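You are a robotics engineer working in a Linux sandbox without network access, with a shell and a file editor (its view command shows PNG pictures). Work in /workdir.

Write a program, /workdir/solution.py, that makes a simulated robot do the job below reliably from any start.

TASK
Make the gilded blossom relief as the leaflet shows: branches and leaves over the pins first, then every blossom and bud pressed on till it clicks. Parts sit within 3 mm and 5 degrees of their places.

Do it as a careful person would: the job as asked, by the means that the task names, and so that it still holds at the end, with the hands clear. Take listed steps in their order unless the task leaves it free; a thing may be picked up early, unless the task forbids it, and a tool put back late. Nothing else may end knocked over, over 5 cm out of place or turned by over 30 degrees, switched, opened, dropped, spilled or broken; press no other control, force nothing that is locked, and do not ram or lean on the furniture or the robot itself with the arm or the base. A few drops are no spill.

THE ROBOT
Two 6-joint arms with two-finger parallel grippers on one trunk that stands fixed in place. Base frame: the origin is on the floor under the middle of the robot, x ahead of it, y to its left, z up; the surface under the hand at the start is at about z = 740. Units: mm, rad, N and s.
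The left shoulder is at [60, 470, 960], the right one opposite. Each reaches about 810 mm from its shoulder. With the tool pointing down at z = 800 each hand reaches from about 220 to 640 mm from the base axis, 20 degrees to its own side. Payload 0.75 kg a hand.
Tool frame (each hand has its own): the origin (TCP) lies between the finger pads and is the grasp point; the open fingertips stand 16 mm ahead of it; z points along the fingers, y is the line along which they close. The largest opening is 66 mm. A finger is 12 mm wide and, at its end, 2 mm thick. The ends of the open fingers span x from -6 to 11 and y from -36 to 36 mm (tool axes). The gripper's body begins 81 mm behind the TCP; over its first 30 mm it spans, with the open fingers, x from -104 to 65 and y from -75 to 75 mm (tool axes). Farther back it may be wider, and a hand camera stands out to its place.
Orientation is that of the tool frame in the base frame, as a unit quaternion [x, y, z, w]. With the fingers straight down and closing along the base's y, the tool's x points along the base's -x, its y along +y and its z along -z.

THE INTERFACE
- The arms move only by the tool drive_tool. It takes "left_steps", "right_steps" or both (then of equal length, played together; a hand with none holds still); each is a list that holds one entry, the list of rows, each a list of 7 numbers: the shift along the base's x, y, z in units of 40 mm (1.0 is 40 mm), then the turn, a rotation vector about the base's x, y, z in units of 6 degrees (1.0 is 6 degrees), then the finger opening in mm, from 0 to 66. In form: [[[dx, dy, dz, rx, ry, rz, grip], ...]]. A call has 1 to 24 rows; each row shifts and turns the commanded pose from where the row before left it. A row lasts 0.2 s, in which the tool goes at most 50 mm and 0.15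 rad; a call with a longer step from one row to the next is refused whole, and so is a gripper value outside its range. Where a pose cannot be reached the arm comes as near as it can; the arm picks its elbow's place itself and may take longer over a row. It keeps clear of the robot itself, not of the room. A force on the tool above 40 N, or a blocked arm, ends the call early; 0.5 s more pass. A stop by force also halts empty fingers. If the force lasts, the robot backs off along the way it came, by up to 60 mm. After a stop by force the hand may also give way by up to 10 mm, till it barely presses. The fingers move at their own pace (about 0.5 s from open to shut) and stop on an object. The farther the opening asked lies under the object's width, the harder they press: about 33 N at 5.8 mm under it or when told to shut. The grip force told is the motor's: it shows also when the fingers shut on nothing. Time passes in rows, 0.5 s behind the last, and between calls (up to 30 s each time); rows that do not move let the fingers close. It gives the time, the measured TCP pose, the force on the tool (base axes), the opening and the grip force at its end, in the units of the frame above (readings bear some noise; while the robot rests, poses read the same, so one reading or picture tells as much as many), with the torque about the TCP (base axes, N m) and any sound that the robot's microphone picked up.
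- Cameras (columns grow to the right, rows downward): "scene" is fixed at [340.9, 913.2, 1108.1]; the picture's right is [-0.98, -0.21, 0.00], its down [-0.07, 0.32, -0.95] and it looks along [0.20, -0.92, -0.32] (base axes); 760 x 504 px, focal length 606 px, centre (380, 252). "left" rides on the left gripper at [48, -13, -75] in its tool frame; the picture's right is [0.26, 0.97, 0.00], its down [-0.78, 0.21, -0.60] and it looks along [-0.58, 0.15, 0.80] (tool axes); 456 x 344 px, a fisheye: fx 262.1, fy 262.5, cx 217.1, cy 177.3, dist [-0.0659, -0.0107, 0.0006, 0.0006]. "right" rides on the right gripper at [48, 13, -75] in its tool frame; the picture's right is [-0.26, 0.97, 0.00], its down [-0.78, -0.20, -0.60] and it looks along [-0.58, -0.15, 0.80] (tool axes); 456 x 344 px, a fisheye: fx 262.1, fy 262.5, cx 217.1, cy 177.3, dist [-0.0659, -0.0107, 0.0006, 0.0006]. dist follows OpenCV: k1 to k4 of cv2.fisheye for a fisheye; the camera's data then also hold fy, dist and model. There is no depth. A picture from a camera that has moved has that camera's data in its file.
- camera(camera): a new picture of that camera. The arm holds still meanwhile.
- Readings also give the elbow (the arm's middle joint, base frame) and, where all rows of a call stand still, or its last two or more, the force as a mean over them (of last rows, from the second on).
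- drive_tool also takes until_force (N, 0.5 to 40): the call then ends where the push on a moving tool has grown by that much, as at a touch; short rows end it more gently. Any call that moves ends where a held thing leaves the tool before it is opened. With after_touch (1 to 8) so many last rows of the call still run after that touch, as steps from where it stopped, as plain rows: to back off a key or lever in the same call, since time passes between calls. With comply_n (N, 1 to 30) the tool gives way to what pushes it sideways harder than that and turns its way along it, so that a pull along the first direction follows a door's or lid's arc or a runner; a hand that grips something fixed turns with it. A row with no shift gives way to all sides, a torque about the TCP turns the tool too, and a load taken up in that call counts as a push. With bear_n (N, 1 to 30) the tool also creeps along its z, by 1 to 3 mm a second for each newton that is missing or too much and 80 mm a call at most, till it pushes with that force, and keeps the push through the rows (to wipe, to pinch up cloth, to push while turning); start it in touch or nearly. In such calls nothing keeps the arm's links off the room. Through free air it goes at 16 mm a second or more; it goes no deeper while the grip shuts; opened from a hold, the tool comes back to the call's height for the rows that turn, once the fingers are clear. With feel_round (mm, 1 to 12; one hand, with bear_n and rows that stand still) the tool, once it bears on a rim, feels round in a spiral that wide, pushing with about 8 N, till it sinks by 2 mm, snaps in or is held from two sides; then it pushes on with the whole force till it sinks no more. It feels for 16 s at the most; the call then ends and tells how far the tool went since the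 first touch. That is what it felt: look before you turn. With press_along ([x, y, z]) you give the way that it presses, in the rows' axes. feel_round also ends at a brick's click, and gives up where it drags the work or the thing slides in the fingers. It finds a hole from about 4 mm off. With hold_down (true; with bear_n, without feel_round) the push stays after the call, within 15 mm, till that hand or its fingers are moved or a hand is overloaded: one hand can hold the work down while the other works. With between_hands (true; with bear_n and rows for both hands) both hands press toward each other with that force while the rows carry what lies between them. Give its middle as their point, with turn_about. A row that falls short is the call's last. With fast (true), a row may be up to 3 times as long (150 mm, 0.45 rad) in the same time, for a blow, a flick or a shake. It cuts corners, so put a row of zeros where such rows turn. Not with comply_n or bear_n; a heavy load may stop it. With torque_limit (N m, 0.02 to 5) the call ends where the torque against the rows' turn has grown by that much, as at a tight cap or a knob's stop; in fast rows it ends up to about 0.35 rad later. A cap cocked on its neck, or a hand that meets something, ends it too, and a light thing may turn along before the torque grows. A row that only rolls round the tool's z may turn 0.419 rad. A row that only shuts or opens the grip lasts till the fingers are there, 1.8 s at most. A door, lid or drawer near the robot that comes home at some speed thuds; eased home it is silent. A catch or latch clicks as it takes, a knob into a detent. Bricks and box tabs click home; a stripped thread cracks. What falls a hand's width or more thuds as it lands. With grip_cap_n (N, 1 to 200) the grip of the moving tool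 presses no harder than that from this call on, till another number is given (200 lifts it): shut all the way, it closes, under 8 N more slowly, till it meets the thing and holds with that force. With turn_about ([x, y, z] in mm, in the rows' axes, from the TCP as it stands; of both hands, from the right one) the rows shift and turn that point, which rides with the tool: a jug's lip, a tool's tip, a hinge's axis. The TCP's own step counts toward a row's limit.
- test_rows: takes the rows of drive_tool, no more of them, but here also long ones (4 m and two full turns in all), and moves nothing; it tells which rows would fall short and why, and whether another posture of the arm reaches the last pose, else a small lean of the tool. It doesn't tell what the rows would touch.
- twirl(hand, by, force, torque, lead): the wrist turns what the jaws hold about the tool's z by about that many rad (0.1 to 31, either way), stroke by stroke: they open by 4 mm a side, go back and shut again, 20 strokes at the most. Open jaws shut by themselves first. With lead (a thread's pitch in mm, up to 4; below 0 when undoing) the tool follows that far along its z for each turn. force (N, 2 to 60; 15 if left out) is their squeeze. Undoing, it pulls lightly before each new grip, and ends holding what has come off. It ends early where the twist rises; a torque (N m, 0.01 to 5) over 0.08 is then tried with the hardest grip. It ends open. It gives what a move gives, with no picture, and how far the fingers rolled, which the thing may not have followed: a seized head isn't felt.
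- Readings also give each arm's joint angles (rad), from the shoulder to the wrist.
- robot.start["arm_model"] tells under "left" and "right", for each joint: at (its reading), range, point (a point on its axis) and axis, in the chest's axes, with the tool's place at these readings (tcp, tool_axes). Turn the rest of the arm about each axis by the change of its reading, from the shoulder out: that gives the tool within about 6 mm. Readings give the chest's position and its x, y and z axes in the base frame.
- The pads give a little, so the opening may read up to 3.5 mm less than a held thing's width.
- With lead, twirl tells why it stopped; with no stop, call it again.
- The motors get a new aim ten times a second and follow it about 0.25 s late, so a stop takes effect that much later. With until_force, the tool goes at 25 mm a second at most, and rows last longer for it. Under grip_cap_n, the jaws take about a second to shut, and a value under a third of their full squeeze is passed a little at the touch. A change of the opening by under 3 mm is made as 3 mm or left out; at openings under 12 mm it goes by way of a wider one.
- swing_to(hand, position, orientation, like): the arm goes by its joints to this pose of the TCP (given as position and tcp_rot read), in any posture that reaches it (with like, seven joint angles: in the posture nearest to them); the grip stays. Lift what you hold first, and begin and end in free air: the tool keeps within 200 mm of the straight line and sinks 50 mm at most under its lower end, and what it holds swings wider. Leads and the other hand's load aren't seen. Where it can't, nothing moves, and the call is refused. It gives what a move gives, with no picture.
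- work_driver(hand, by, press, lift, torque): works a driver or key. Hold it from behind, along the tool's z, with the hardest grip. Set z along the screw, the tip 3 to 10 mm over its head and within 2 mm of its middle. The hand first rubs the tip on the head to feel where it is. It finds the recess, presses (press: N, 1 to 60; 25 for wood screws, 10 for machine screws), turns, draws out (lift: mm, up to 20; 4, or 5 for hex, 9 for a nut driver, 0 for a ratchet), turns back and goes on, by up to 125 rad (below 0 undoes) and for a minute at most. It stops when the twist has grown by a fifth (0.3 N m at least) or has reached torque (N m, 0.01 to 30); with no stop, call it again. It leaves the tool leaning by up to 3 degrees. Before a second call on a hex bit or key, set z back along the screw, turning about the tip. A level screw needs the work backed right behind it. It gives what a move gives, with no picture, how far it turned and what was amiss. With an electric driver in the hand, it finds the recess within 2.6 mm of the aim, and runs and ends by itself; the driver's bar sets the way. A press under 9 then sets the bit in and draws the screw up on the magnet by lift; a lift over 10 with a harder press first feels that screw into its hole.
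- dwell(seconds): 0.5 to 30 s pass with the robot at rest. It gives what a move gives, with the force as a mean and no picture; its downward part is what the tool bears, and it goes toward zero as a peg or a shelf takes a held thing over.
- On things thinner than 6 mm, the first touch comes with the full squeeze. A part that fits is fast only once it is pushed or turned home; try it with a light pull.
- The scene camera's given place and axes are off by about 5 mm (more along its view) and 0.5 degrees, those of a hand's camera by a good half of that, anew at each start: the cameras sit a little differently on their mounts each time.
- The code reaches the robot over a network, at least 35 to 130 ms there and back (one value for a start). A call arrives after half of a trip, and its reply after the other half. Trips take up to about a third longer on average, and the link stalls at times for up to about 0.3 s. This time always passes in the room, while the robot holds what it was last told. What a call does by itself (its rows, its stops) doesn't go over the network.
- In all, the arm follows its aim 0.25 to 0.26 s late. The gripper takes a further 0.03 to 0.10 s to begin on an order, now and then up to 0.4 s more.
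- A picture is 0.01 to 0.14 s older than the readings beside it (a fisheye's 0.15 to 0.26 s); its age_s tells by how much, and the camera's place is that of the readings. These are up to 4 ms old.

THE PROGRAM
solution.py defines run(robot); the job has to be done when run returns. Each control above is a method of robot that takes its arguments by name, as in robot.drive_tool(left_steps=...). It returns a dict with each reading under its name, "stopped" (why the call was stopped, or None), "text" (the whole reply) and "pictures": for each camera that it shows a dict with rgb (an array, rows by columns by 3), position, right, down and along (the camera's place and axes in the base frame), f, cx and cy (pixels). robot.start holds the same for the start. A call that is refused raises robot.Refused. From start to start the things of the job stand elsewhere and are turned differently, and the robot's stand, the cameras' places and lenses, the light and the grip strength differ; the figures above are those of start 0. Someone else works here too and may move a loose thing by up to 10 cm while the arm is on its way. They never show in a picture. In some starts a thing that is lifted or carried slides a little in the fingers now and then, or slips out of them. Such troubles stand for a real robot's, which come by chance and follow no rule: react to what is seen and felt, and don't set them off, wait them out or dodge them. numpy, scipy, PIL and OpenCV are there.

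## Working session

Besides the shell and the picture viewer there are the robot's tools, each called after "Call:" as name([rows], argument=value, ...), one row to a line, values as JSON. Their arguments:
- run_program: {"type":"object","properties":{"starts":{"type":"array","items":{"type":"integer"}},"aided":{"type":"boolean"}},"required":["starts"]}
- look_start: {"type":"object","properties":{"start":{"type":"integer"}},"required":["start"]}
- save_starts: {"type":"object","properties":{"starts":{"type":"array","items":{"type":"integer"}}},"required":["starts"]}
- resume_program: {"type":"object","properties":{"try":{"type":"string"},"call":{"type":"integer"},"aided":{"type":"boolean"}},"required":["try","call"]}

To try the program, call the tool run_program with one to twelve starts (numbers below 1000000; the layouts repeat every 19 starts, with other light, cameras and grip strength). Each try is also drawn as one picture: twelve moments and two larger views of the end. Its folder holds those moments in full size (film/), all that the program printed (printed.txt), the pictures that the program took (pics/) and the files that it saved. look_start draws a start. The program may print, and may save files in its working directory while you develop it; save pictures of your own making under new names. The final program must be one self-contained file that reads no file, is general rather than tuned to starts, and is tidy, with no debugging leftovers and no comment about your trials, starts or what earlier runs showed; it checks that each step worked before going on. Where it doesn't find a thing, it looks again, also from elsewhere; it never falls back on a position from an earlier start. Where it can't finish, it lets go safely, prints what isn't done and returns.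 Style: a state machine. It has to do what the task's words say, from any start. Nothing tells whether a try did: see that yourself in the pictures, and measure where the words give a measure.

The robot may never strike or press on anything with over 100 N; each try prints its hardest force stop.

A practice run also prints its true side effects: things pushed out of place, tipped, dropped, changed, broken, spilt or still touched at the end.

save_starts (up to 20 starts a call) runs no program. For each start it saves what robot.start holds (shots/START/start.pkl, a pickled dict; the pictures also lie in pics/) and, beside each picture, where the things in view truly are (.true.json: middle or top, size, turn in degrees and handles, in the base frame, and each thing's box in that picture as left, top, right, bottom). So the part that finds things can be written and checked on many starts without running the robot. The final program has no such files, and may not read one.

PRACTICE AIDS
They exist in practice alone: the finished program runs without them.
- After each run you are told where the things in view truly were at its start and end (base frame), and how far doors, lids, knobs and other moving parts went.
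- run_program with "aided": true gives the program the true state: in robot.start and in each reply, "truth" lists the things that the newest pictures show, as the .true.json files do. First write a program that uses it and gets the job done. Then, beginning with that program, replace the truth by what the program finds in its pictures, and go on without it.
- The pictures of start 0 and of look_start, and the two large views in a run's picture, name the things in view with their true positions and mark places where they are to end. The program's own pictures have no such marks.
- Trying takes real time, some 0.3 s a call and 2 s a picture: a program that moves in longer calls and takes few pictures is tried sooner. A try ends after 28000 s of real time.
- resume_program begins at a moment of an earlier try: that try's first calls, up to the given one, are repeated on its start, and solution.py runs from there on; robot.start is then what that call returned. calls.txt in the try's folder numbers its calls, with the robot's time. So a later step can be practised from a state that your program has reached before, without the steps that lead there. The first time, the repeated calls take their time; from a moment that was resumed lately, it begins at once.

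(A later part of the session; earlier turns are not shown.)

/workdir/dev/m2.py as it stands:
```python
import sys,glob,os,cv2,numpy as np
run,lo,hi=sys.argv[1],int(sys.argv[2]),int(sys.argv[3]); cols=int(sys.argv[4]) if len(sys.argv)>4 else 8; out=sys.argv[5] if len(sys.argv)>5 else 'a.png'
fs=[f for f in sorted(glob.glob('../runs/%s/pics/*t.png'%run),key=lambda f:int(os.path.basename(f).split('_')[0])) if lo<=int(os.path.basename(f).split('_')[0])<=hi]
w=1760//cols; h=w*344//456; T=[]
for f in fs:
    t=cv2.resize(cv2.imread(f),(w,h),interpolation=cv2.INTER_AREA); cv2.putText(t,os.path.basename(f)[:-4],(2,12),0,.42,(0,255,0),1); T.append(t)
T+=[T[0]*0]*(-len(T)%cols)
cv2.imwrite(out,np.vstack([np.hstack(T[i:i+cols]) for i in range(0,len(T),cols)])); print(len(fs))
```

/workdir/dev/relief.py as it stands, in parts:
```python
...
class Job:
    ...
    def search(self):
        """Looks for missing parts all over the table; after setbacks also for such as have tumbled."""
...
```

View /workdir/dev/a.png

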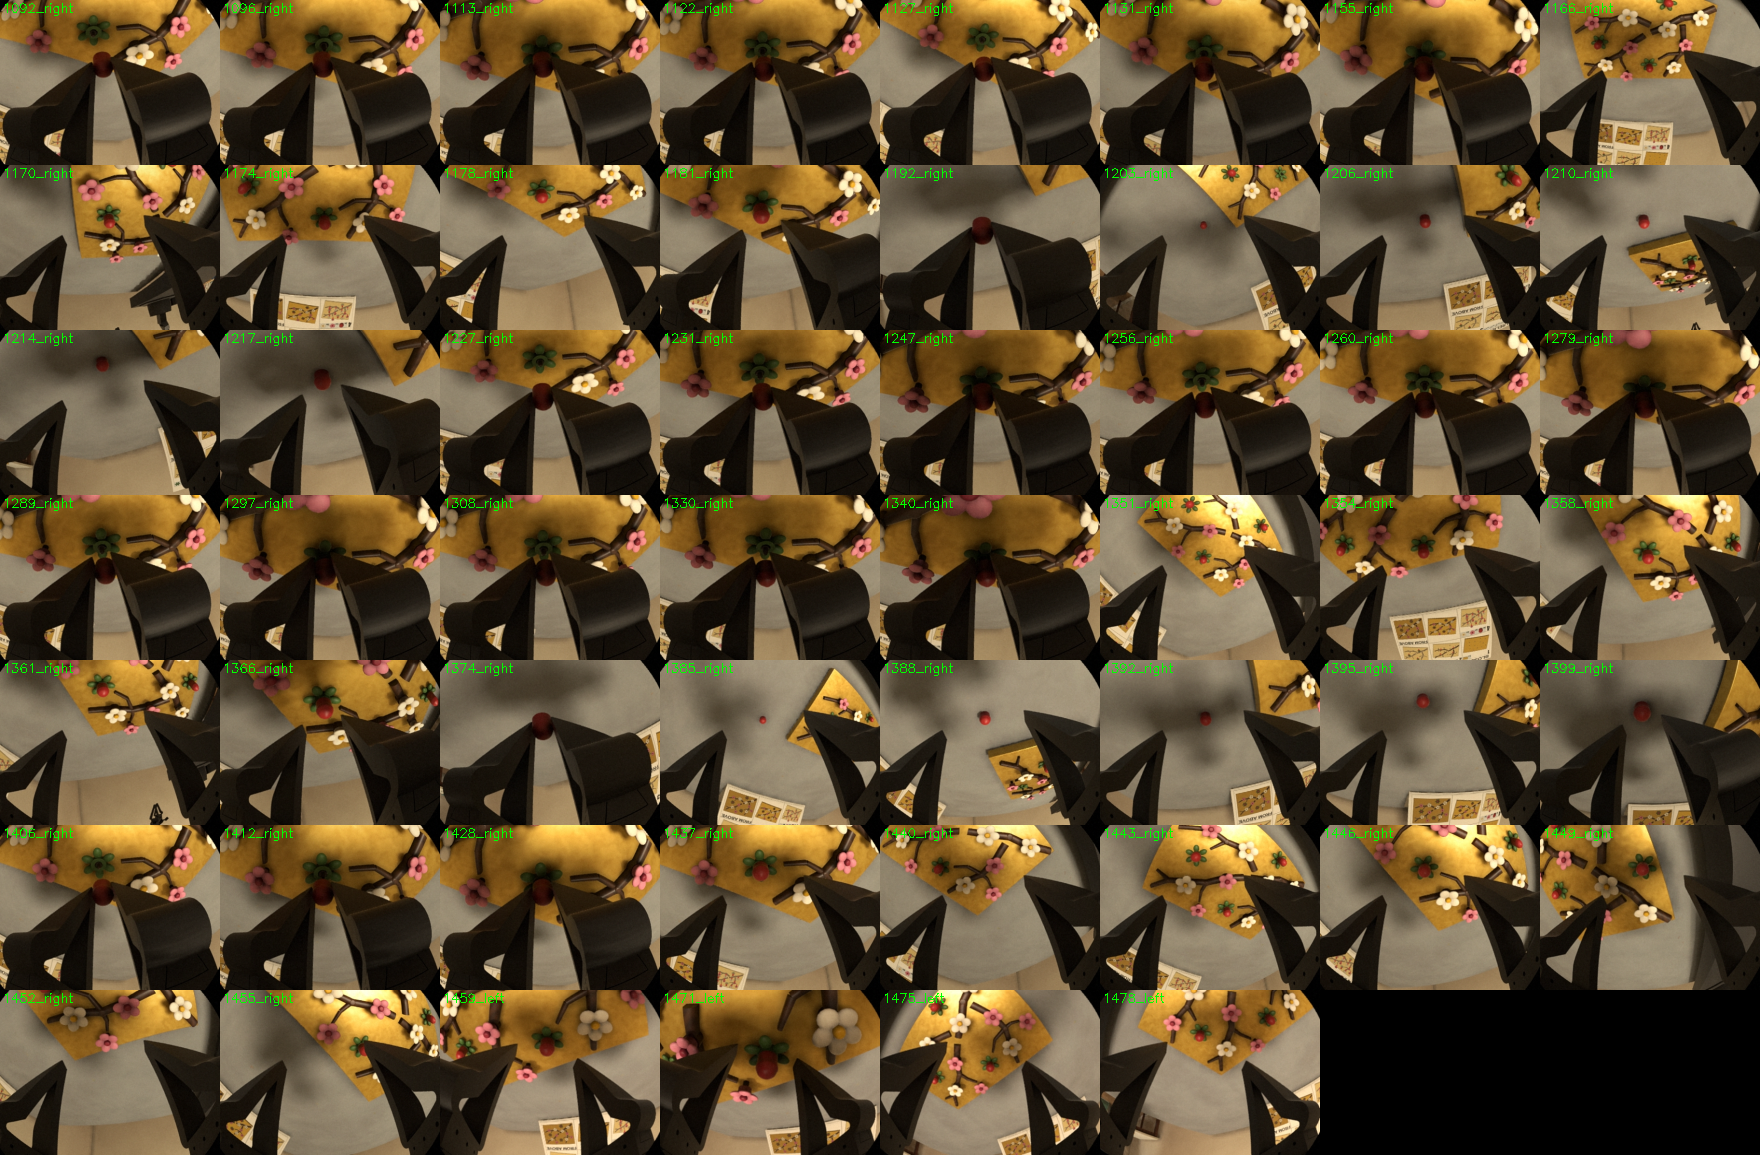

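View /workdir/dev/b.png

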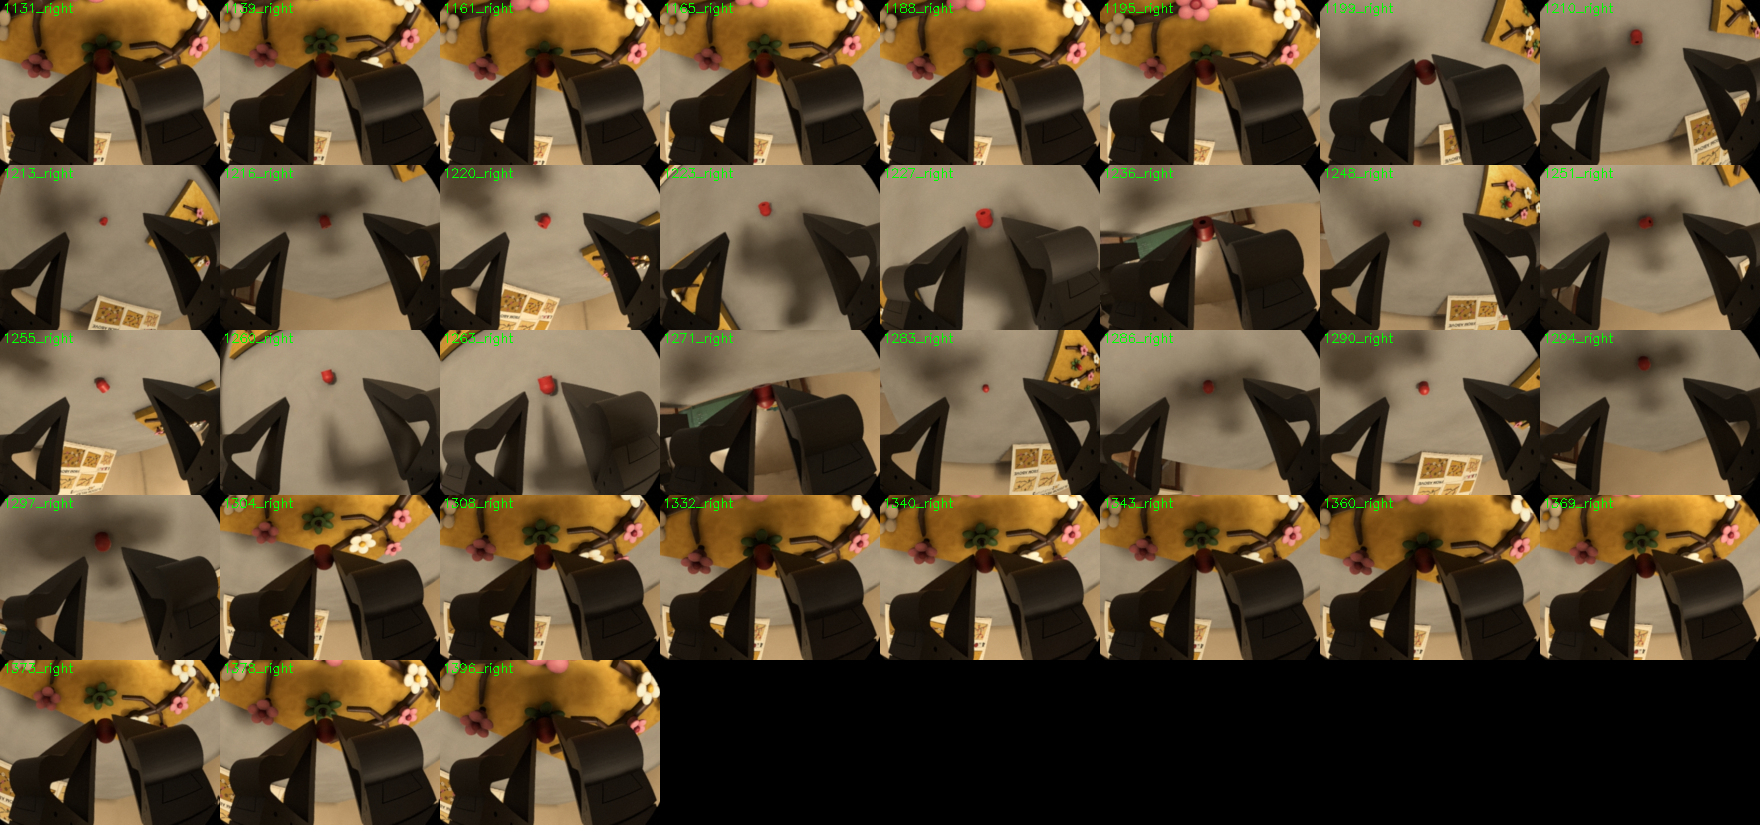

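```bash
cd /workdir/dev; python3 m2.py 065_start440 160 335 8 a.png; python3 m2.py 065_start446 585 900 10 b.png; python3 m2.py 065_start441 495 545 8 c1.png; python3 m2.py 065_start443 435 600 8 c2.png; python3 -c "
import cv2,numpy as np
cv2.imwrite('a.png',np.vstack([cv2.imread(f) for f in ('a.png','c1.png','c2.png')]))"
```

```text
28
49
6
23
```

View /workdir/dev/a.png

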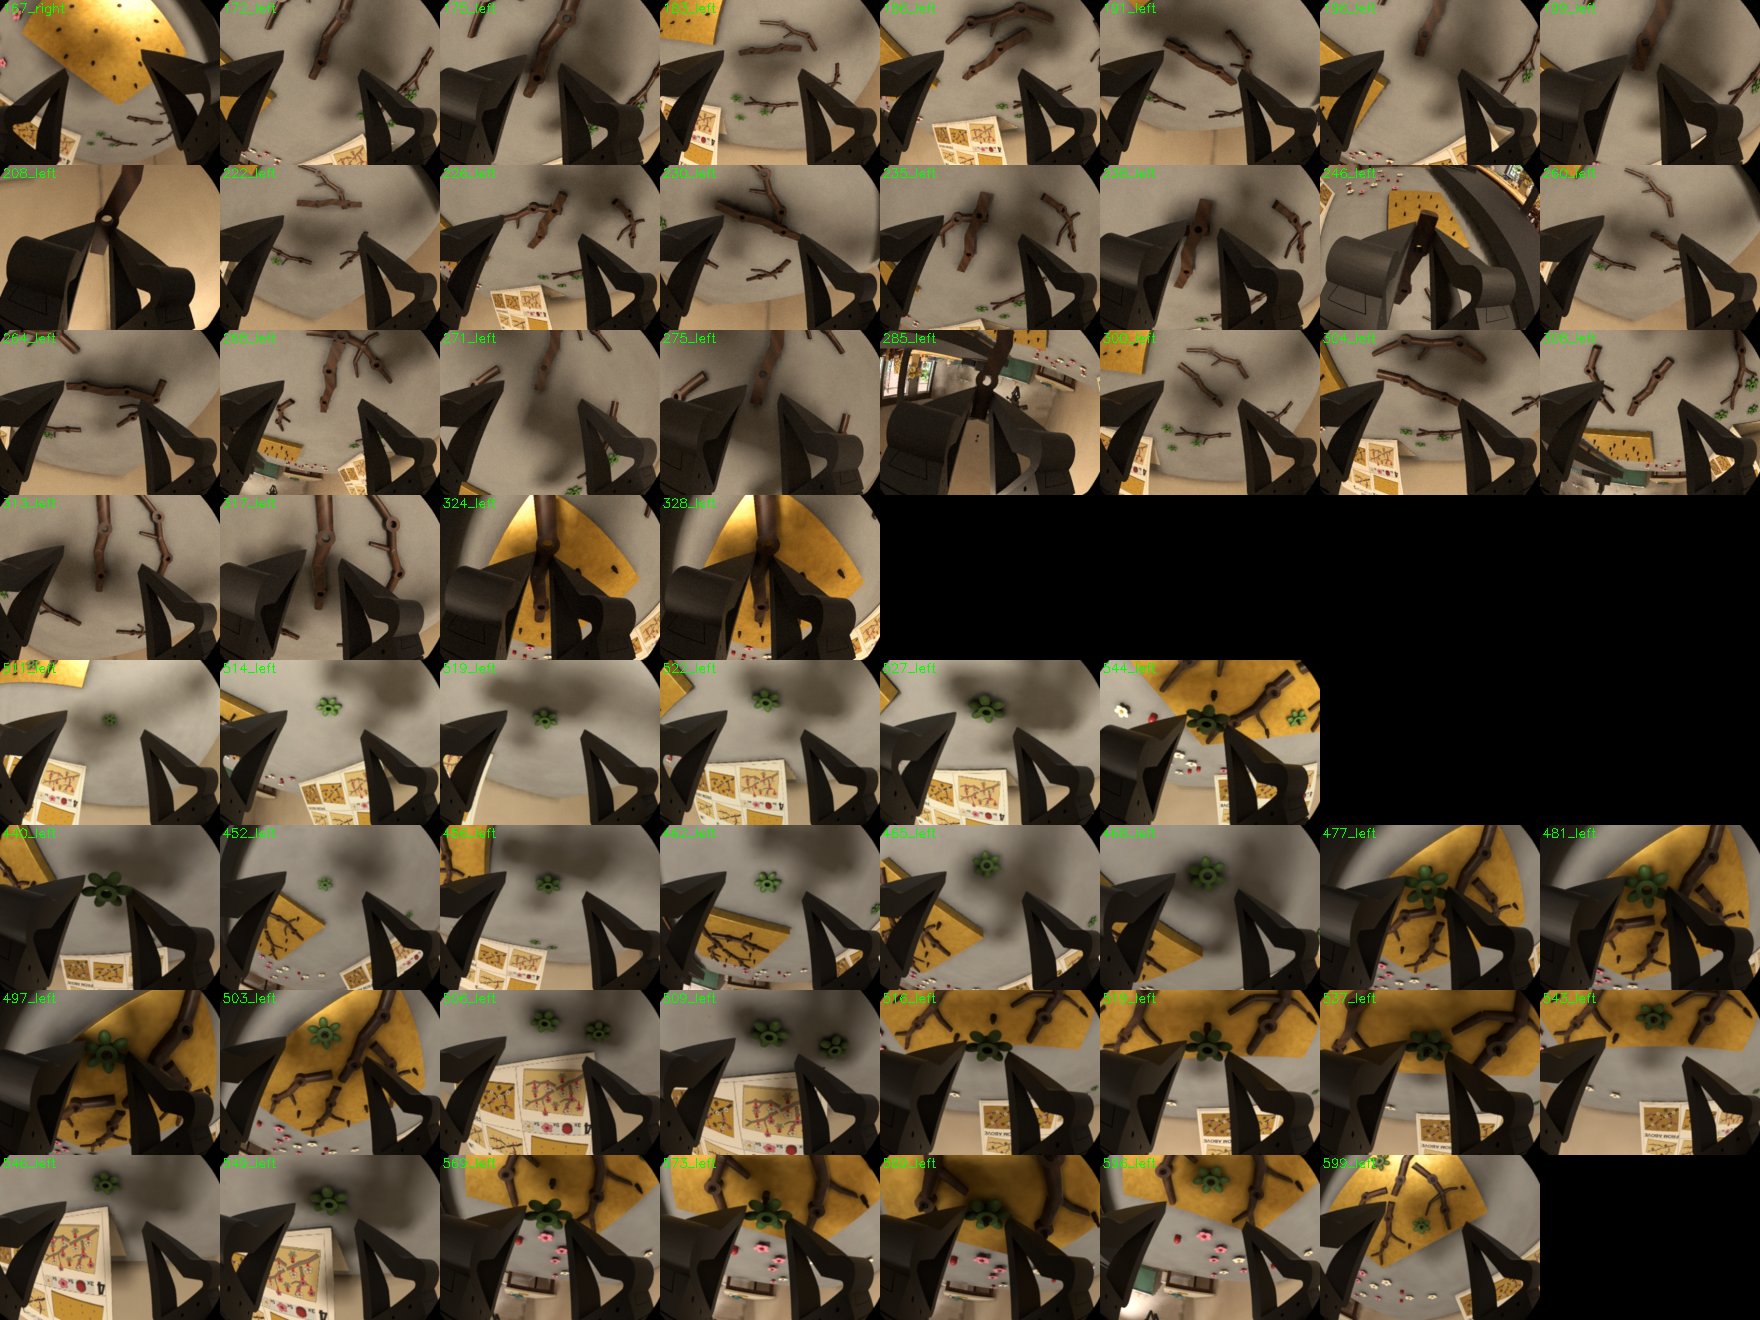

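View /workdir/dev/b.png

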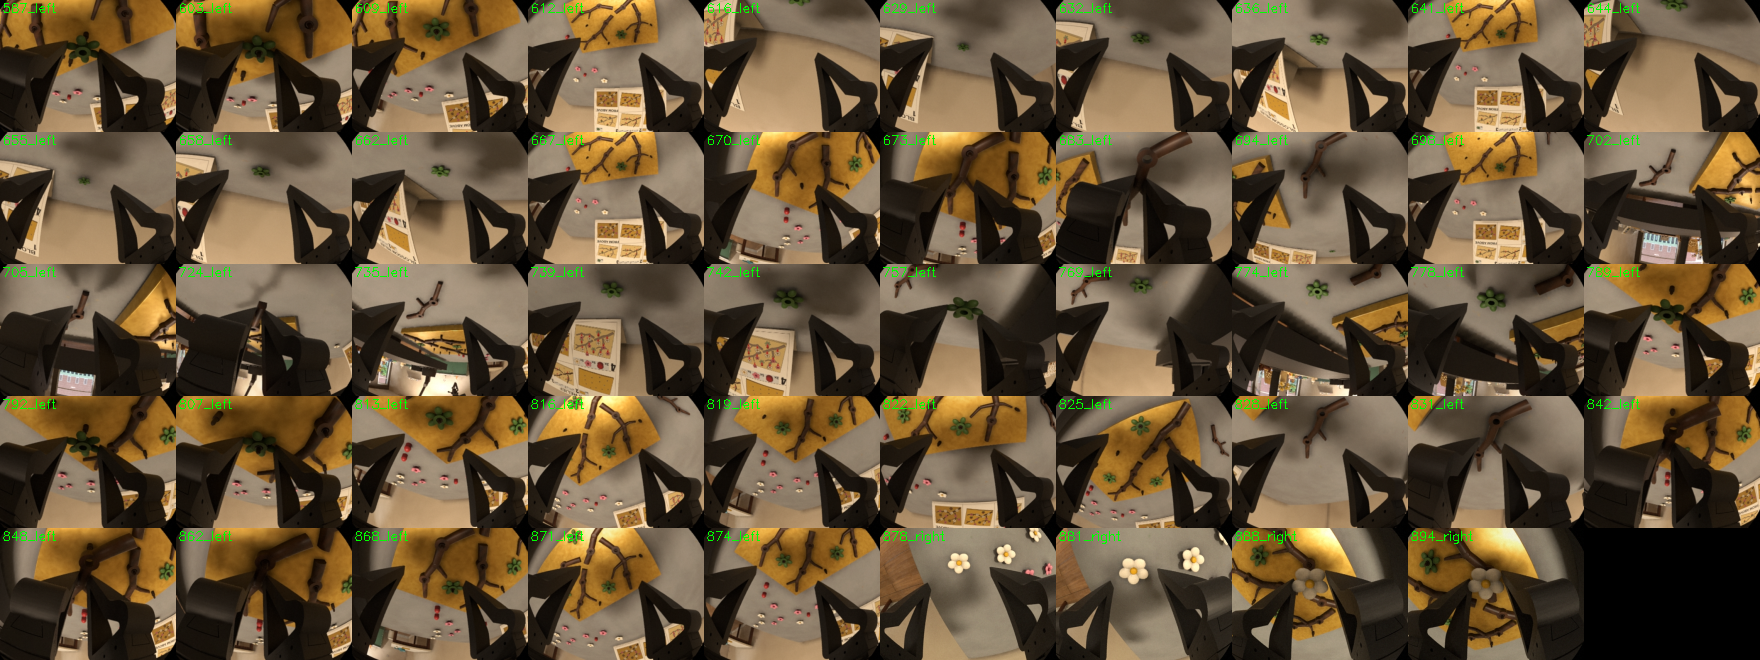

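```bash
cd /workdir/dev; cat > z8.py <<'E'
import sys,glob,re,collections
rows=[]
for d in sorted(glob.glob('/workdir/runs/0[4-6]*/trace.txt')):
    if int(d.split('/')[-2][:3])<int(sys.argv[1]): continue
    cur=None
    for l in open(d):
        if l.startswith('PICK'):
            m=re.search(r'(left|right) bud .* tilt (\d+) -> bud at (\(.*?\))',l)
            cur=dict(run=d.split('/')[-2],side=m[1],tilt=int(m[2]),place=m[3],w=0,g=[],slid=0,call=l.split()[1],end='') if m else None
            if cur: rows.append(cur)
        elif cur:
            if l.startswith('WITHDRAW'): cur['w']+=1
            if 'gauged' in l: cur['g'].append(float(l.split()[1]))
            if l.startswith(('RECOVER','SET_DOWN','PRESS_HOME','REOPEN')): cur['end']+=l[:4]+' '
            if l.startswith(('CHOOSE','INSPECT')): cur=None
c=collections.defaultdict(list)
for r in rows: c[r['place'],r['side'],r['tilt']].append(r)
for k,v in sorted(c.items()): print(k,len(v),'first try',sum(r['w']==0 and not r['end'] for r in v),'withdraws',sum(r['w'] for r in v),'ends',[r['end'] for r in v if r['end']])
for r in rows:
    if r['w'] or r['end']: print(r)
E
python3 z8.py 40 | cut -c1-200
```

```text
('(-20, 60)', 'right', 10) 11 first try 8 withdraws 3 ends []
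('(-20, 60)', 'right', 18) 13 first try 9 withdraws 4 ends ['SET_ ', 'PRES ', 'PRES ']
('(-20, 60)', 'right', 25) 11 first try 5 withdraws 11 ends ['PRES ', 'SET_ ']
('(-40, -87)', 'right', 0) 28 first try 26 withdraws 1 ends ['PRES ']
('(-40, -87)', 'right', 10) 4 first try 3 withdraws 0 ends ['SET_ ']
('(-40, -87)', 'right', 18) 1 first try 1 withdraws 0 ends []
('(85, 0)', 'right', 0) 34 first try 27 withdraws 9 ends ['SET_ ', 'PRES ', 'PRES ', 'SET_ ']
('(85, 0)', 'right', 10) 1 first try 1 withdraws 0 ends []
{'run': '048_start223', 'side': 'right', 'tilt': 10, 'place': '(-40, -87)', 'w': 0, 'g': [], 'slid': 0, 'call': '#1009', 'end': 'SET_ '}
{'run': '048_start223', 'side': 'right', 'tilt': 18, 'place': '(-20, 60)', 'w': 1, 'g': [-0.7], 'slid': 0, 'call': '#1099', 'end': 'SET_ '}
{'run': '048_start223', 'side': 'right', 'tilt': 10, 'place': '(-20, 60)', 'w': 1, 'g': [-0.1], 'slid': 0, 'call': '#1164', 'end': ''}
{'run': '048_start271', 'side': 'right', 'tilt': 0, 'place': '(85, 0)', 'w': 0, 'g': [], 'slid': 0, 'call': '#975', 'end': 'SET_ '}
{'run': '048_start271', 'side': 'right', 'tilt': 10, 'place': '(-20, 60)', 'w': 1, 'g': [-0.9], 'slid': 0, 'call': '#1090', 'end': ''}
{'run': '048_start273', 'side': 'right', 'tilt': 0, 'place': '(-40, -87)', 'w': 1, 'g': [-0.5], 'slid': 0, 'call': '#944', 'end': ''}
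{'run': '048_start273', 'side': 'right', 'tilt': 18, 'place': '(-20, 60)', 'w': 1, 'g': [0.5, -2.6], 'slid': 0, 'call': '#999', 'end': 'PRES '}
{'run': '048_start274', 'side': 'right', 'tilt': 25, 'place': '(-20, 60)', 'w': 1, 'g': [0.6, -2.4], 'slid': 0, 'call': '#1062', 'end': ''}
{'run': '048_start295', 'side': 'right', 'tilt': 0, 'place': '(85, 0)', 'w': 0, 'g': [-1.7], 'slid': 0, 'call': '#1040', 'end': 'PRES '}
{'run': '048_start295', 'side': 'right', 'tilt': 18, 'place': '(-20, 60)', 'w': 1, 'g': [0.5, -2.6], 'slid': 0, 'call': '#1146', 'end': 'PRES '}
{'run': '048_start328', 'side': 'right', 'tilt': 0, 'place': '(85, 0)', 'w': 0, 'g': [-0.7], 'slid': 0, 'call': '#895', 'end': 'PRES '}
{'run': '048_start76', 'side': 'right', 'tilt': 0, 'place': '(-40, -87)', 'w': 0, 'g': [-1.9], 'slid': 0, 'call': '#992', 'end': 'PRES '}
{'run': '048_start78', 'side': 'right', 'tilt': 25, 'place': '(-20, 60)', 'w': 2, 'g': [-0.6, -1.8], 'slid': 0, 'call': '#1107', 'end': ''}
{'run': '050_start404', 'side': 'right', 'tilt': 0, 'place': '(85, 0)', 'w': 1, 'g': [-0.9], 'slid': 0, 'call': '#954', 'end': ''}
{'run': '050_start404', 'side': 'right', 'tilt': 10, 'place': '(-20, 60)', 'w': 1, 'g': [-1.1], 'slid': 0, 'call': '#1054', 'end': ''}
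{'run': '057_start78', 'side': 'right', 'tilt': 25, 'place': '(-20, 60)', 'w': 3, 'g': [-0.3, -1.6], 'slid': 0, 'call': '#1142', 'end': ''}
{'run': '058_start78', 'side': 'right', 'tilt': 25, 'place': '(-20, 60)', 'w': 2, 'g': [-0.5, -1.4], 'slid': 0, 'call': '#997', 'end': 'PRES '}
{'run': '059_start421', 'side': 'right', 'tilt': 0, 'place': '(85, 0)', 'w': 1, 'g': [-1.2, 0.4], 'slid': 0, 'call': '#875', 'end': ''}
{'run': '059_start421', 'side': 'right', 'tilt': 25, 'place': '(-20, 60)', 'w': 1, 'g': [0.2], 'slid': 0, 'call': '#977', 'end': 'SET_ '}
{'run': '059_start78', 'side': 'right', 'tilt': 0, 'place': '(85, 0)', 'w': 6, 'g': [-3.3, 4.0], 'slid': 0, 'call': '#885', 'end': 'SET_ '}
{'run': '059_start78', 'side': 'right', 'tilt': 25, 'place': '(-20, 60)', 'w': 2, 'g': [0.6, -1.9], 'slid': 0, 'call': '#1176', 'end': ''}
{'run': '064_start427', 'side': 'right', 'tilt': 18, 'place': '(-20, 60)', 'w': 1, 'g': [-0.6], 'slid': 0, 'call': '#1167', 'end': ''}
{'run': '064_start429', 'side': 'right', 'tilt': 0, 'place': '(85, 0)', 'w': 1, 'g': [-0.9], 'slid': 0, 'call': '#1008', 'end': ''}
```

```bash
cd /workdir/dev; sed -n 1,75p src/f_plan.py; sed -n 33,56p src/e_scene.py; grep -n "^SLIDES" -A4 src/e_scene.py
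```

```text
# ---------------------------------------------------------------- ways to hold things

TILTS = np.array([0, 10, 18, 25, 32, 38, 44, 49]) * DEG
RESCUE_TILTS = np.array([-38, -25, 0, 25, 44]) * DEG
DRAG_TILTS = np.array([0, 25, 38, 48, 56]) * DEG
STEEPEST_FITTING = 26 * DEG
TIGHT = 100  # the cost of a pose that is only a last resort
PIN_OPENING, PUSH_GAP = 24, 9
RAKE, RAKE_GAP = BRANCHES[3], 15
EASY_REACH, FAR_REACH = 670, 700  # level distances from a shoulder
STAND_FRONT, STAND_TOP = 185., 836.  # the robot's own base plate
LEAFLET_ZONE = np.array([(805, y, 90, 900) for y in range(-200, 201, 50)])  # discs over the table's far middle
HAND_BODY = np.array([(x, y, -81) for x in np.linspace(-104, 65, 12) for y in np.linspace(-75, 75, 11)]
                     + [(x, y, -69) for x in (40, 53, 66) for y in np.linspace(-28, 28, 6)])


def hand_points(opening):
    """Points on the fingers' skin and under the hand's body, in the tool's axes."""
    rings = [FINGER_TIP + (FINGER_WAIST - FINGER_TIP) * share for share in (0, .08, .16, .26, .38, .55, .75, 1)]
    skin = np.vstack([np.linspace(corners[k], corners[k + 2], 5) for corners in rings for k in (0, 1)])
    skin = np.vstack([skin, FINGER_ROOT]) + [0, opening / 2, 0]
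    return np.vstack([skin, skin * [1, -1, 1], HAND_BODY])


OPEN_HAND = hand_points(OPEN)


def clearance(points, discs, bottom=-np.inf):
    """The least gap between points and upright columns."""
    points = points[(points[:, 2] < discs[:, 3].max(initial=-1e3) + 10) & (points[:, 2] > bottom)]
    level = norm(points[:, None, :2] - discs[None, :, :2]) - discs[:, 2]
    return np.maximum(level, points[:, None, 2] - discs[:, 3]).min(initial=10)


def gaps_between(these, those):
    """The level gaps between two sets of discs."""
    return norm(these[:, None, :2] - those[None, :, :2]) - these[:, None, 2] - those[None, :, 2]


class Grip:
    """The tool's pose in a part's axes: the pads meet at `point`, with the fingertips at the height `tip`.

    `snug` is how the part moves as the pads close; `righting` is the cost of then putting it down upright.
    `raking` is the part's pose when it is about to push a thing at the origin along x."""

    def __init__(self, point, heading, tilt, tip, width, cost=0., spare=12):
        turn, rise = pointing(heading, tilt), point[2] - tip
        inset = min(5, rise / (2 * abs(np.sin(tilt)) + 1e-9))
        depth = (rise - inset * abs(np.sin(tilt))) / np.cos(tilt)
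        self.tool = frame(turn, point - turn @ [3.9 + np.sign(tilt) * (5 - inset), 0, 16.9 - depth])
        self.point, self.tilt, self.width, self.opening = point, abs(tilt), width, width + spare
        self.cost, self.snug, self.righting, self.raking = cost + (tilt / .3) ** 2, np.eye(4), 0., None


def room_on(branch, tool, width):
    """The gap between the half-open fingers and the rest of a branch."""
    return clearance(apply(tool, np.vstack([hand_points(width + 3), hand_points(width + 12)])), branch.discs, -1)


def branch_pinches(branch):
    """Points along a branch's thick limb, with its heading, width and height there."""
    return [((x, y, 4.5), heading_of(b - a), width, height)
            for a, b in branch.spans for x, y, width, height in np.linspace(a, b, 6)[1:-1] if height > 8]


@cache
def grips_for(kind):
    """The ways to hold a kind; a leaning tool reaches farther."""
    if kind is not kind.upright:
        return list(rescue_grips(kind))
    if kind is BUD:
        return [Grip((0, 0, 8), 0, tilt, 3, 16) for tilt in TILTS]
    if kind is LEAF:
        ways = [(tilt, 0) for tilt in TILTS] + [(TILTS[-1], 3.5), (TILTS[-1], 7)]
        return [Grip(rz(heading) @ (-short, 0, 5), heading, tilt, 1.2, 37, short ** 2 / 2)
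class Hold:
    """A part's pose in the tool's axes. A picture tells its depth badly, so fits start from an anchor."""

    def __init__(self, kind, pose):
        self.kind, self.pose, self.anchor, self.depth_doubt, self.gauged = kind, pose, pose, 1., False

    def see(self, pose):
        """Takes a fitted pose; a part that has slid gets a new anchor."""
        slide = untwist(inv(self.anchor) @ pose)
        if norm(slide[:3]) > .06 or norm(slide[3:]) > 3:
            self.anchor, self.depth_doubt, self.gauged = pose, 1.5, False
        self.pose = pose

    def gauge(self, eye, lower_by):
        """Moves the part along the line of sight, since a touch has shown it to be that much lower."""
        ray = apply(inv(self.pose), eye) - [0, 0, self.kind.level]
        self.pose = self.anchor = self.pose @ shift(-lower_by * ray / ray[2])
        self.depth_doubt, self.gauged = .15, True


class View:
    """A picture, with the arm's angles when it was taken and, once found, the panel's pose as it shows it."""

    def __init__(self, arm, picture):
4:SLIDES = np.vstack([np.zeros(4), np.diag([.25, .2, 4, 4]), -np.diag([.25, .2, 4, 4])])
5-
6-
7-class Part:
8-    """A loose part with its pose in the base frame. It is `known` once it has been seen from near by."""
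```

```bash
cd /workdir; show(){ awk -v c="PICK $2 " 'index($0,c)==1{f=1} f&&/^(CHOOSE|INSPECT)/{exit} f' runs/$1/trace.txt | grep -vE "refit|^CARRY|^ALIGN|^FASTEN|^INSERT|^GAUGE" | cut -c1-330; echo; }; show 048_start274 '#1062'; show 048_start295 '#1146'; show 059_start78 '#1176'; show 057_start78 '#1142'; show 064_start427 '#1167'
```

```text
PICK #1062 t1282 sb0 right bud [650 -269 740] tilt 25 -> bud at (-20, 60)
    shut 14.4
  v176 held 0.93 54 w14.4 [0.1 -0.0 0.0 1.2 1.0 -1.8]
  v177 held 0.93 53 w14.4 [-0.0 -0.1 0.0 0.1 -0.0 -0.1]
    gauged 0.6
    [-0.0 3.3 40.7] [-1.0 5.2 39.2] [0.5 4.7 40.1] [-0.1 4.5 37.7]F3 [0.9 4.7 37.1]F2 [3.0 5.0 36.8]F6
  v178 held 0.87 45 w14.4 [0.3 0.2 0.0 0.2 0.1 -0.0]
  v178 panel True 0.74 870 [357.8 -36.7 737.8 -89.6] [-0.1 0.2 -0.1 -0.4 -0.4 -0.5] 
    [-0.8 0.1 43.6] [-2.1 -1.1 38.7] [-2.1 -0.6 38.8] [-1.1 0.7 39.6] [-1.1 0.6 39.6] [-0.7 -1.2 38.3]F2 [-1.7 -1.4 36.7]F2 [-0.9 -1.1 36.7]F4 [-0.3 0.2 35.2]F4 [-0.3 0.4 31.3]F2 P7[-0.7 0.4 30.4][5 6 7] P12[-1.5 0.4 29.8][8 6 10] P17[-4.0 0.6 29.0][10 10 13]
WITHDRAW #1104 t1327 sb0
  v179 held 0.92 47 w14.4 [1.0 0.5 0.0 3.9 0.9 0.1]
    gauged -2.4
    [0.5 4.3 41.0] [0.5 5.0 38.9]F2 [0.3 5.4 36.1]F2 [0.0 5.0 33.8]F5 [0.3 4.9 33.8]F8
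  v180 held 0.90 36 w14.4 [-0.7 -0.6 -0.0 -0.1 -0.2 -0.1]
   #1125 drive_tool None ['heard: snap']
    [-2.6 -0.4 39.2] [-2.9 -0.2 36.4]F3 [-2.0 0.9 35.6]F4 [-1.1 0.5 33.1]F2 [-0.8 0.7 31.4]F3 P7[-2.1 0.4 30.1][5 3 8]!
    end[-2.0 0.5 30.0]
CHECK #1129 t1352 sb1
  v181 check bud at (-20, 60) True 0.84 79 [0.7 0.7 -0.0 -0.1 0.0 0.2]

PICK #1146 t1450 sb0 right bud [586 -275 739] tilt 18 -> bud at (-20, 60)
    shut 14.5
  v187 held 0.93 51 w14.5 [-0.2 0.4 0.0 0.5 1.0 0.5]
  v188 held 0.93 51 w14.5 [0.4 -0.1 0.0 -0.0 0.1 0.0]
    gauged 0.5
    [0.2 4.7 40.3] [0.0 4.8 37.6]F2 [0.4 4.8 36.7]F8
  v189 held 0.91 39 w14.6 [-1.3 0.2 -0.0 0.1 -0.2 0.0]
    [-0.6 1.4 44.5] [-1.8 -0.6 38.6] [-0.9 -0.4 38.5] [-1.7 -0.7 38.5] [-1.2 -0.2 39.7] [0.3 0.8 39.1]F1 [-1.9 0.7 36.2]F4 [0.3 0.6 35.7]F3 [0.7 0.3 35.0]F5 [0.8 0.1 32.4]F2 [0.9 0.1 31.9]F2 P7[-0.6 -0.2 30.2][2 4 6] P12[-1.3 -0.1 29.3][5 7 12] P17[-2.5 0.0 28.6][7 9 14] P22[-4.6 -0.0 26.3][6 9 21]
WITHDRAW #1188 t1497 sb0
  v190 held 0.92 45 w14.5* [3.7 -3.7 -0.0 5.1 1.5 2.5]
  v191 held 0.92 44 w14.5 [-0.3 -0.2 -0.0 -0.0 -0.0 0.1]
    gauged -2.6
    [2.8 4.0 41.9] [-0.7 4.5 39.3] [0.4 4.5 37.5]F2 [0.7 4.6 35.1]F3 [-0.0 4.6 33.7]F10 [0.7 4.7 33.6]F10
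  v192 held 0.91 39 w14.5 [0.8 -2.1 -0.0 0.5 0.1 -0.1]
    [-1.5 0.5 42.5] [-2.8 0.8 39.4] [-2.0 -0.5 39.7] [-1.7 -0.4 39.5] [-2.2 -0.5 39.3] [-1.4 -0.2 38.1]F2 [-2.5 -0.1 36.3]F8 [-1.2 0.7 34.1]F3 [-1.2 0.7 32.3]F3 [-1.1 0.5 31.3]F2 P7[-0.7 0.2 30.7][2 2 7] P12[-0.9 0.2 30.5][5 7 13] P17[-1.0 0.2 30.3][5 6 18] P22[-1.2 0.1 30.3][4 6 19] P27[-1.4 0.0 30.2][7 10 24]
    end[-0.6 0.1 30.6]
CHECK #1226 t1536 sb1
  v193 check bud at (-20, 60) True 0.84 76 [0.6 0.3 -0.0 -0.0 0.3 0.6]
PRESS_HOME #1229 t1538 sb1
   #1237 drive_tool None ['heard: snap']
CHECK #1239 t1550 sb1
  v195 check bud at (-20, 60) True 0.94 80 [1.6 1.5 -0.0 -0.4 0.6 -0.9]

PICK #1176 t1333 sb0 right bud [682 -282 740] tilt 25 -> bud at (-20, 60)
    shut 14.5
  v180 held 0.89 47 w14.5 [-0.1 0.1 0.0 2.3 0.4 1.5]
  v181 held 0.88 44 w14.5 [0.2 0.3 0.0 -0.2 0.1 0.0]
    gauged 0.6
    [-1.8 2.4 38.3] [0.3 4.3 40.2] [2.0 4.8 40.0]F2 [0.4 4.6 37.6]F2 [0.9 4.4 36.8]F6
  v182 held 0.86 32 w14.5 [-0.7 -0.2 -0.0 0.2 -0.0 -0.0]
    [0.6 0.8 44.6] [-2.4 -0.2 42.0] [-0.7 0.5 39.8] [-0.5 0.5 39.8] [-1.5 -0.0 39.5] [0.1 -0.4 37.6]F2 [-0.1 -0.6 35.6]F3 [0.3 -0.3 34.3]F2 [0.3 -0.2 32.7]F4 [0.5 -0.4 31.1]F4 P7[-0.1 -0.7 29.1][2 3 8] P12[-0.4 -0.8 28.7][3 6 12] P17[-0.8 -0.9 28.5][5 9 16] P22[-4.8 -1.1 25.0][5 9 19]
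WITHDRAW #1217 t1379 sb0
  v183 held 0.91 40 w14.5* [4.4 -2.7 -0.0 5.1 1.7 3.8]
  v184 held 0.86 36 w14.5 [0.6 -0.4 0.0 0.0 -0.0 0.0]
    gauged -1.9
    [1.6 4.8 42.5] [0.2 4.9 39.7] [0.1 4.8 36.4]F2 [-0.1 4.6 34.3]F8 [0.4 4.6 34.3]F8
  v185 held 0.86 30 w14.5 [-0.0 -1.4 0.0 -0.1 0.2 -0.0]
    [-2.7 -0.6 42.1] [-1.6 -0.6 39.8] [-1.8 -0.5 39.7] [-1.9 0.2 39.8] [-1.2 -0.0 38.6]F2 [-2.9 -0.1 36.3]F6 [-2.8 -0.1 36.3]F8 [-1.4 0.1 33.4]F2 [-0.6 -0.2 31.4]F2 P7[-2.1 0.5 30.6][2 3 8] P12[-2.6 0.4 30.3][6 8 10] P17[-3.1 0.4 30.2][8 12 14] P22[-3.6 0.2 30.2][8 11 20] P27[-5.6 0.1 29.8][9 13 22]
WITHDRAW #1250 t1412 sb1
  v186 held 0.81 35 w14.5 [0.6 -1.2 -0.0 2.6 0.1 -0.1]
  v187 held 0.80 28 w14.5 [-0.8 2.2 0.0 -1.2 -0.0 0.2]
   #1269 drive_tool None ['heard: snap']
    [-0.8 1.6 42.9] [-2.2 1.6 38.4] [-3.6 -0.0 37.6] [-2.5 0.4 38.9] [-2.0 1.2 39.4] [-2.3 1.4 36.8]F1 [-1.0 1.2 35.1]F3 [-0.0 0.4 34.8]F6 [-0.1 0.4 34.7]F7 [0.1 -0.3 30.2]F3 P7[-2.3 0.1 30.4][-2 -1 10] P12[-2.3 0.1 30.1][4 5 11]!
    end[-2.2 0.3 30.1]
CHECK #1273 t1434 sb2
  v188 check bud at (-20, 60) True 0.91 80 [1.5 1.2 0.0 0.1 0.3 0.3]

PICK #1142 t1288 sb0 right bud [682 -282 741] tilt 25 -> bud at (-20, 60)
    shut 14.5
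  v170 held 0.92 46 w14.5 [0.1 0.5 -0.0 -0.9 -0.4 1.0]
  v171 held 0.92 47 w14.5 [-0.2 -0.3 -0.0 -0.0 -0.0 0.0]
    gauged -0.3
    [-0.1 4.8 40.8] [-0.1 4.7 38.0]F3 [0.2 4.8 36.0]F6 [0.9 4.6 35.9]F7
  v172 held 0.89 33 w14.5 [-0.4 -0.3 -0.0 0.1 -0.1 -0.0]
    [1.5 1.3 45.9] [-3.0 0.3 37.3] [-3.2 0.1 36.4] [-2.0 0.2 38.4] [-0.6 0.1 39.7] [-0.3 -0.1 38.2]F2 [-0.4 0.0 37.5]F2 [-0.5 -0.3 35.4]F3 [-0.4 -0.6 33.3]F3 [-0.6 -0.6 32.8]F2 [-0.4 -0.7 32.2]F2 P7[-2.3 -0.2 30.1][0 4 6] P12[-2.6 -0.3 30.2][6 9 10] P17[-4.6 -0.3 29.4][4 8 14]
WITHDRAW #1185 t1334 sb0
  v173 held 0.89 41 w14.5 [1.6 -0.6 -0.0 3.3 0.8 -0.0]
    gauged -1.6
    [-0.2 3.7 40.0] [-1.9 5.1 38.3] [-0.6 5.1 39.1] [-0.9 5.2 37.5]F1 [0.9 5.3 35.5]F1 [2.3 3.9 34.9]F2 [2.7 3.8 34.6]F7
WITHDRAW #1207 t1356 sb1
    [-0.5 0.2 44.0] [-2.9 -0.2 39.1] [-1.8 0.0 36.1]F2 [0.8 0.1 36.0]F8 [0.8 0.3 36.1]F4 [1.7 0.1 36.1]F6 [3.6 -0.0 35.6]F6
  v174 held 0.91 42 w14.5 [-0.7 0.1 0.0 -0.4 -0.2 -0.0]
WITHDRAW #1222 t1371 sb2
    [-0.7 0.4 42.8] [-2.3 0.6 39.3] [-1.7 -0.1 39.6] [-2.0 0.7 39.2] [-1.5 1.5 37.3]F2 [-0.5 1.4 36.8]F2 [-0.6 1.4 35.7]F7 [-0.5 1.4 35.7]F6 [1.7 1.2 35.8]F7 [3.2 1.3 35.8]F9
  v175 held 0.91 41 w14.5 [-0.7 1.1 0.0 -0.1 -0.2 0.0]
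  v176 held 0.88 29 w14.5 [0.2 -1.1 -0.0 0.3 0.1 -0.0]
   #1239 drive_tool None ['heard: snap']
    [-3.6 -0.3 37.7] [-1.9 -0.8 39.7] [-0.9 -0.8 37.2]F1 [1.3 -0.8 37.1]F1 [-1.2 -0.9 35.0]F-1 [-0.9 -0.7 33.7]F2 [-0.8 -0.5 32.8]F2 [-0.8 -0.5 30.7]F2 P7[-0.8 -0.3 30.6][0 2 8] P12[-1.2 -0.4 29.5][2 4 12]!
    end[-1.1 -0.1 29.5]
CHECK #1243 t1391 sb3
  v177 check bud at (-20, 60) True 0.86 79 [0.9 0.7 -0.0 0.2 -0.0 0.4]

PICK #1167 t1407 sb0 right bud [605 -237 741] tilt 18 -> bud at (-20, 60)
    shut 14.5
  v186 held 0.93 50 w14.5 [0.2 -0.0 -0.0 -0.1 -0.8 0.1]
  v187 held 0.76 39 w14.5 [0.8 0.4 -0.0 0.4 0.1 -0.4]
  v187 panel True 0.83 925 [344.9 -38.5 740.0 -90.1] [0.2 0.2 -0.1 -2.0 0.4 -0.2] 
    gauged -0.6
    [0.5 3.6 40.1] [0.2 3.6 40.4] [0.3 4.2 40.5] [2.5 4.7 41.0]F2 [-1.1 4.7 37.6]F0 [0.3 4.7 36.2]F3 [1.3 4.3 35.6]F8
  v188 held 0.90 38 w14.5 [-0.7 -1.5 -0.0 0.3 0.1 -0.0]
    [-0.8 0.0 42.2] [-1.5 -1.0 40.1] [-1.2 -0.5 40.0] [-2.2 0.0 38.6] [-2.0 0.6 38.5] [-0.7 0.6 39.0]F3 [-1.1 0.4 36.7]F2 [-1.3 0.2 35.6]F1 [-1.2 -0.2 34.7]F3 [-1.1 -0.2 32.6]F3 [-0.6 -0.2 30.6]F4 P7[-0.9 -0.1 30.4][4 6 8] P12[-1.8 -0.5 30.1][4 9 9] P17[-2.3 -0.8 30.0][6 11 13] P22[-4.2 -1.0 29.2][7 12 17]
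WITHDRAW #1216 t1457 sb0
  v189 held 0.87 40 w14.5 [2.1 0.8 -0.0 2.0 1.5 -0.0]
  v190 held 0.76 35 w14.5 [0.2 -0.2 0.0 0.1 -0.0 -0.0]
  v191 held 0.90 38 w14.5 [-2.1 1.0 0.0 -0.3 -0.5 0.1]
  v191 panel True 0.72 773 [345.9 -38.2 740.0 -90.3] [-0.1 -0.1 -0.0 -0.3 1.1 -3.2] 
   #1236 drive_tool None ['heard: snap']
    [-0.7 0.1 44.5] [-1.5 0.1 43.8] [-2.6 0.1 39.1] [-2.9 -0.1 34.8]F6 [-2.8 -0.1 34.8]F9 [-1.9 -0.2 34.6]F9 [-1.7 -0.2 34.6]F9 [0.0 -0.3 30.2]F2 P7[-0.5 -0.1 33.0][2 5 8] P12[-0.6 -0.5 31.9][3 6 13]!
    end[-0.3 -0.2 31.7]
CHECK #1240 t1480 sb1
  v192 check bud at (-20, 60) True 0.87 81 [0.5 1.0 0.0 -0.0 0.1 0.2]
```

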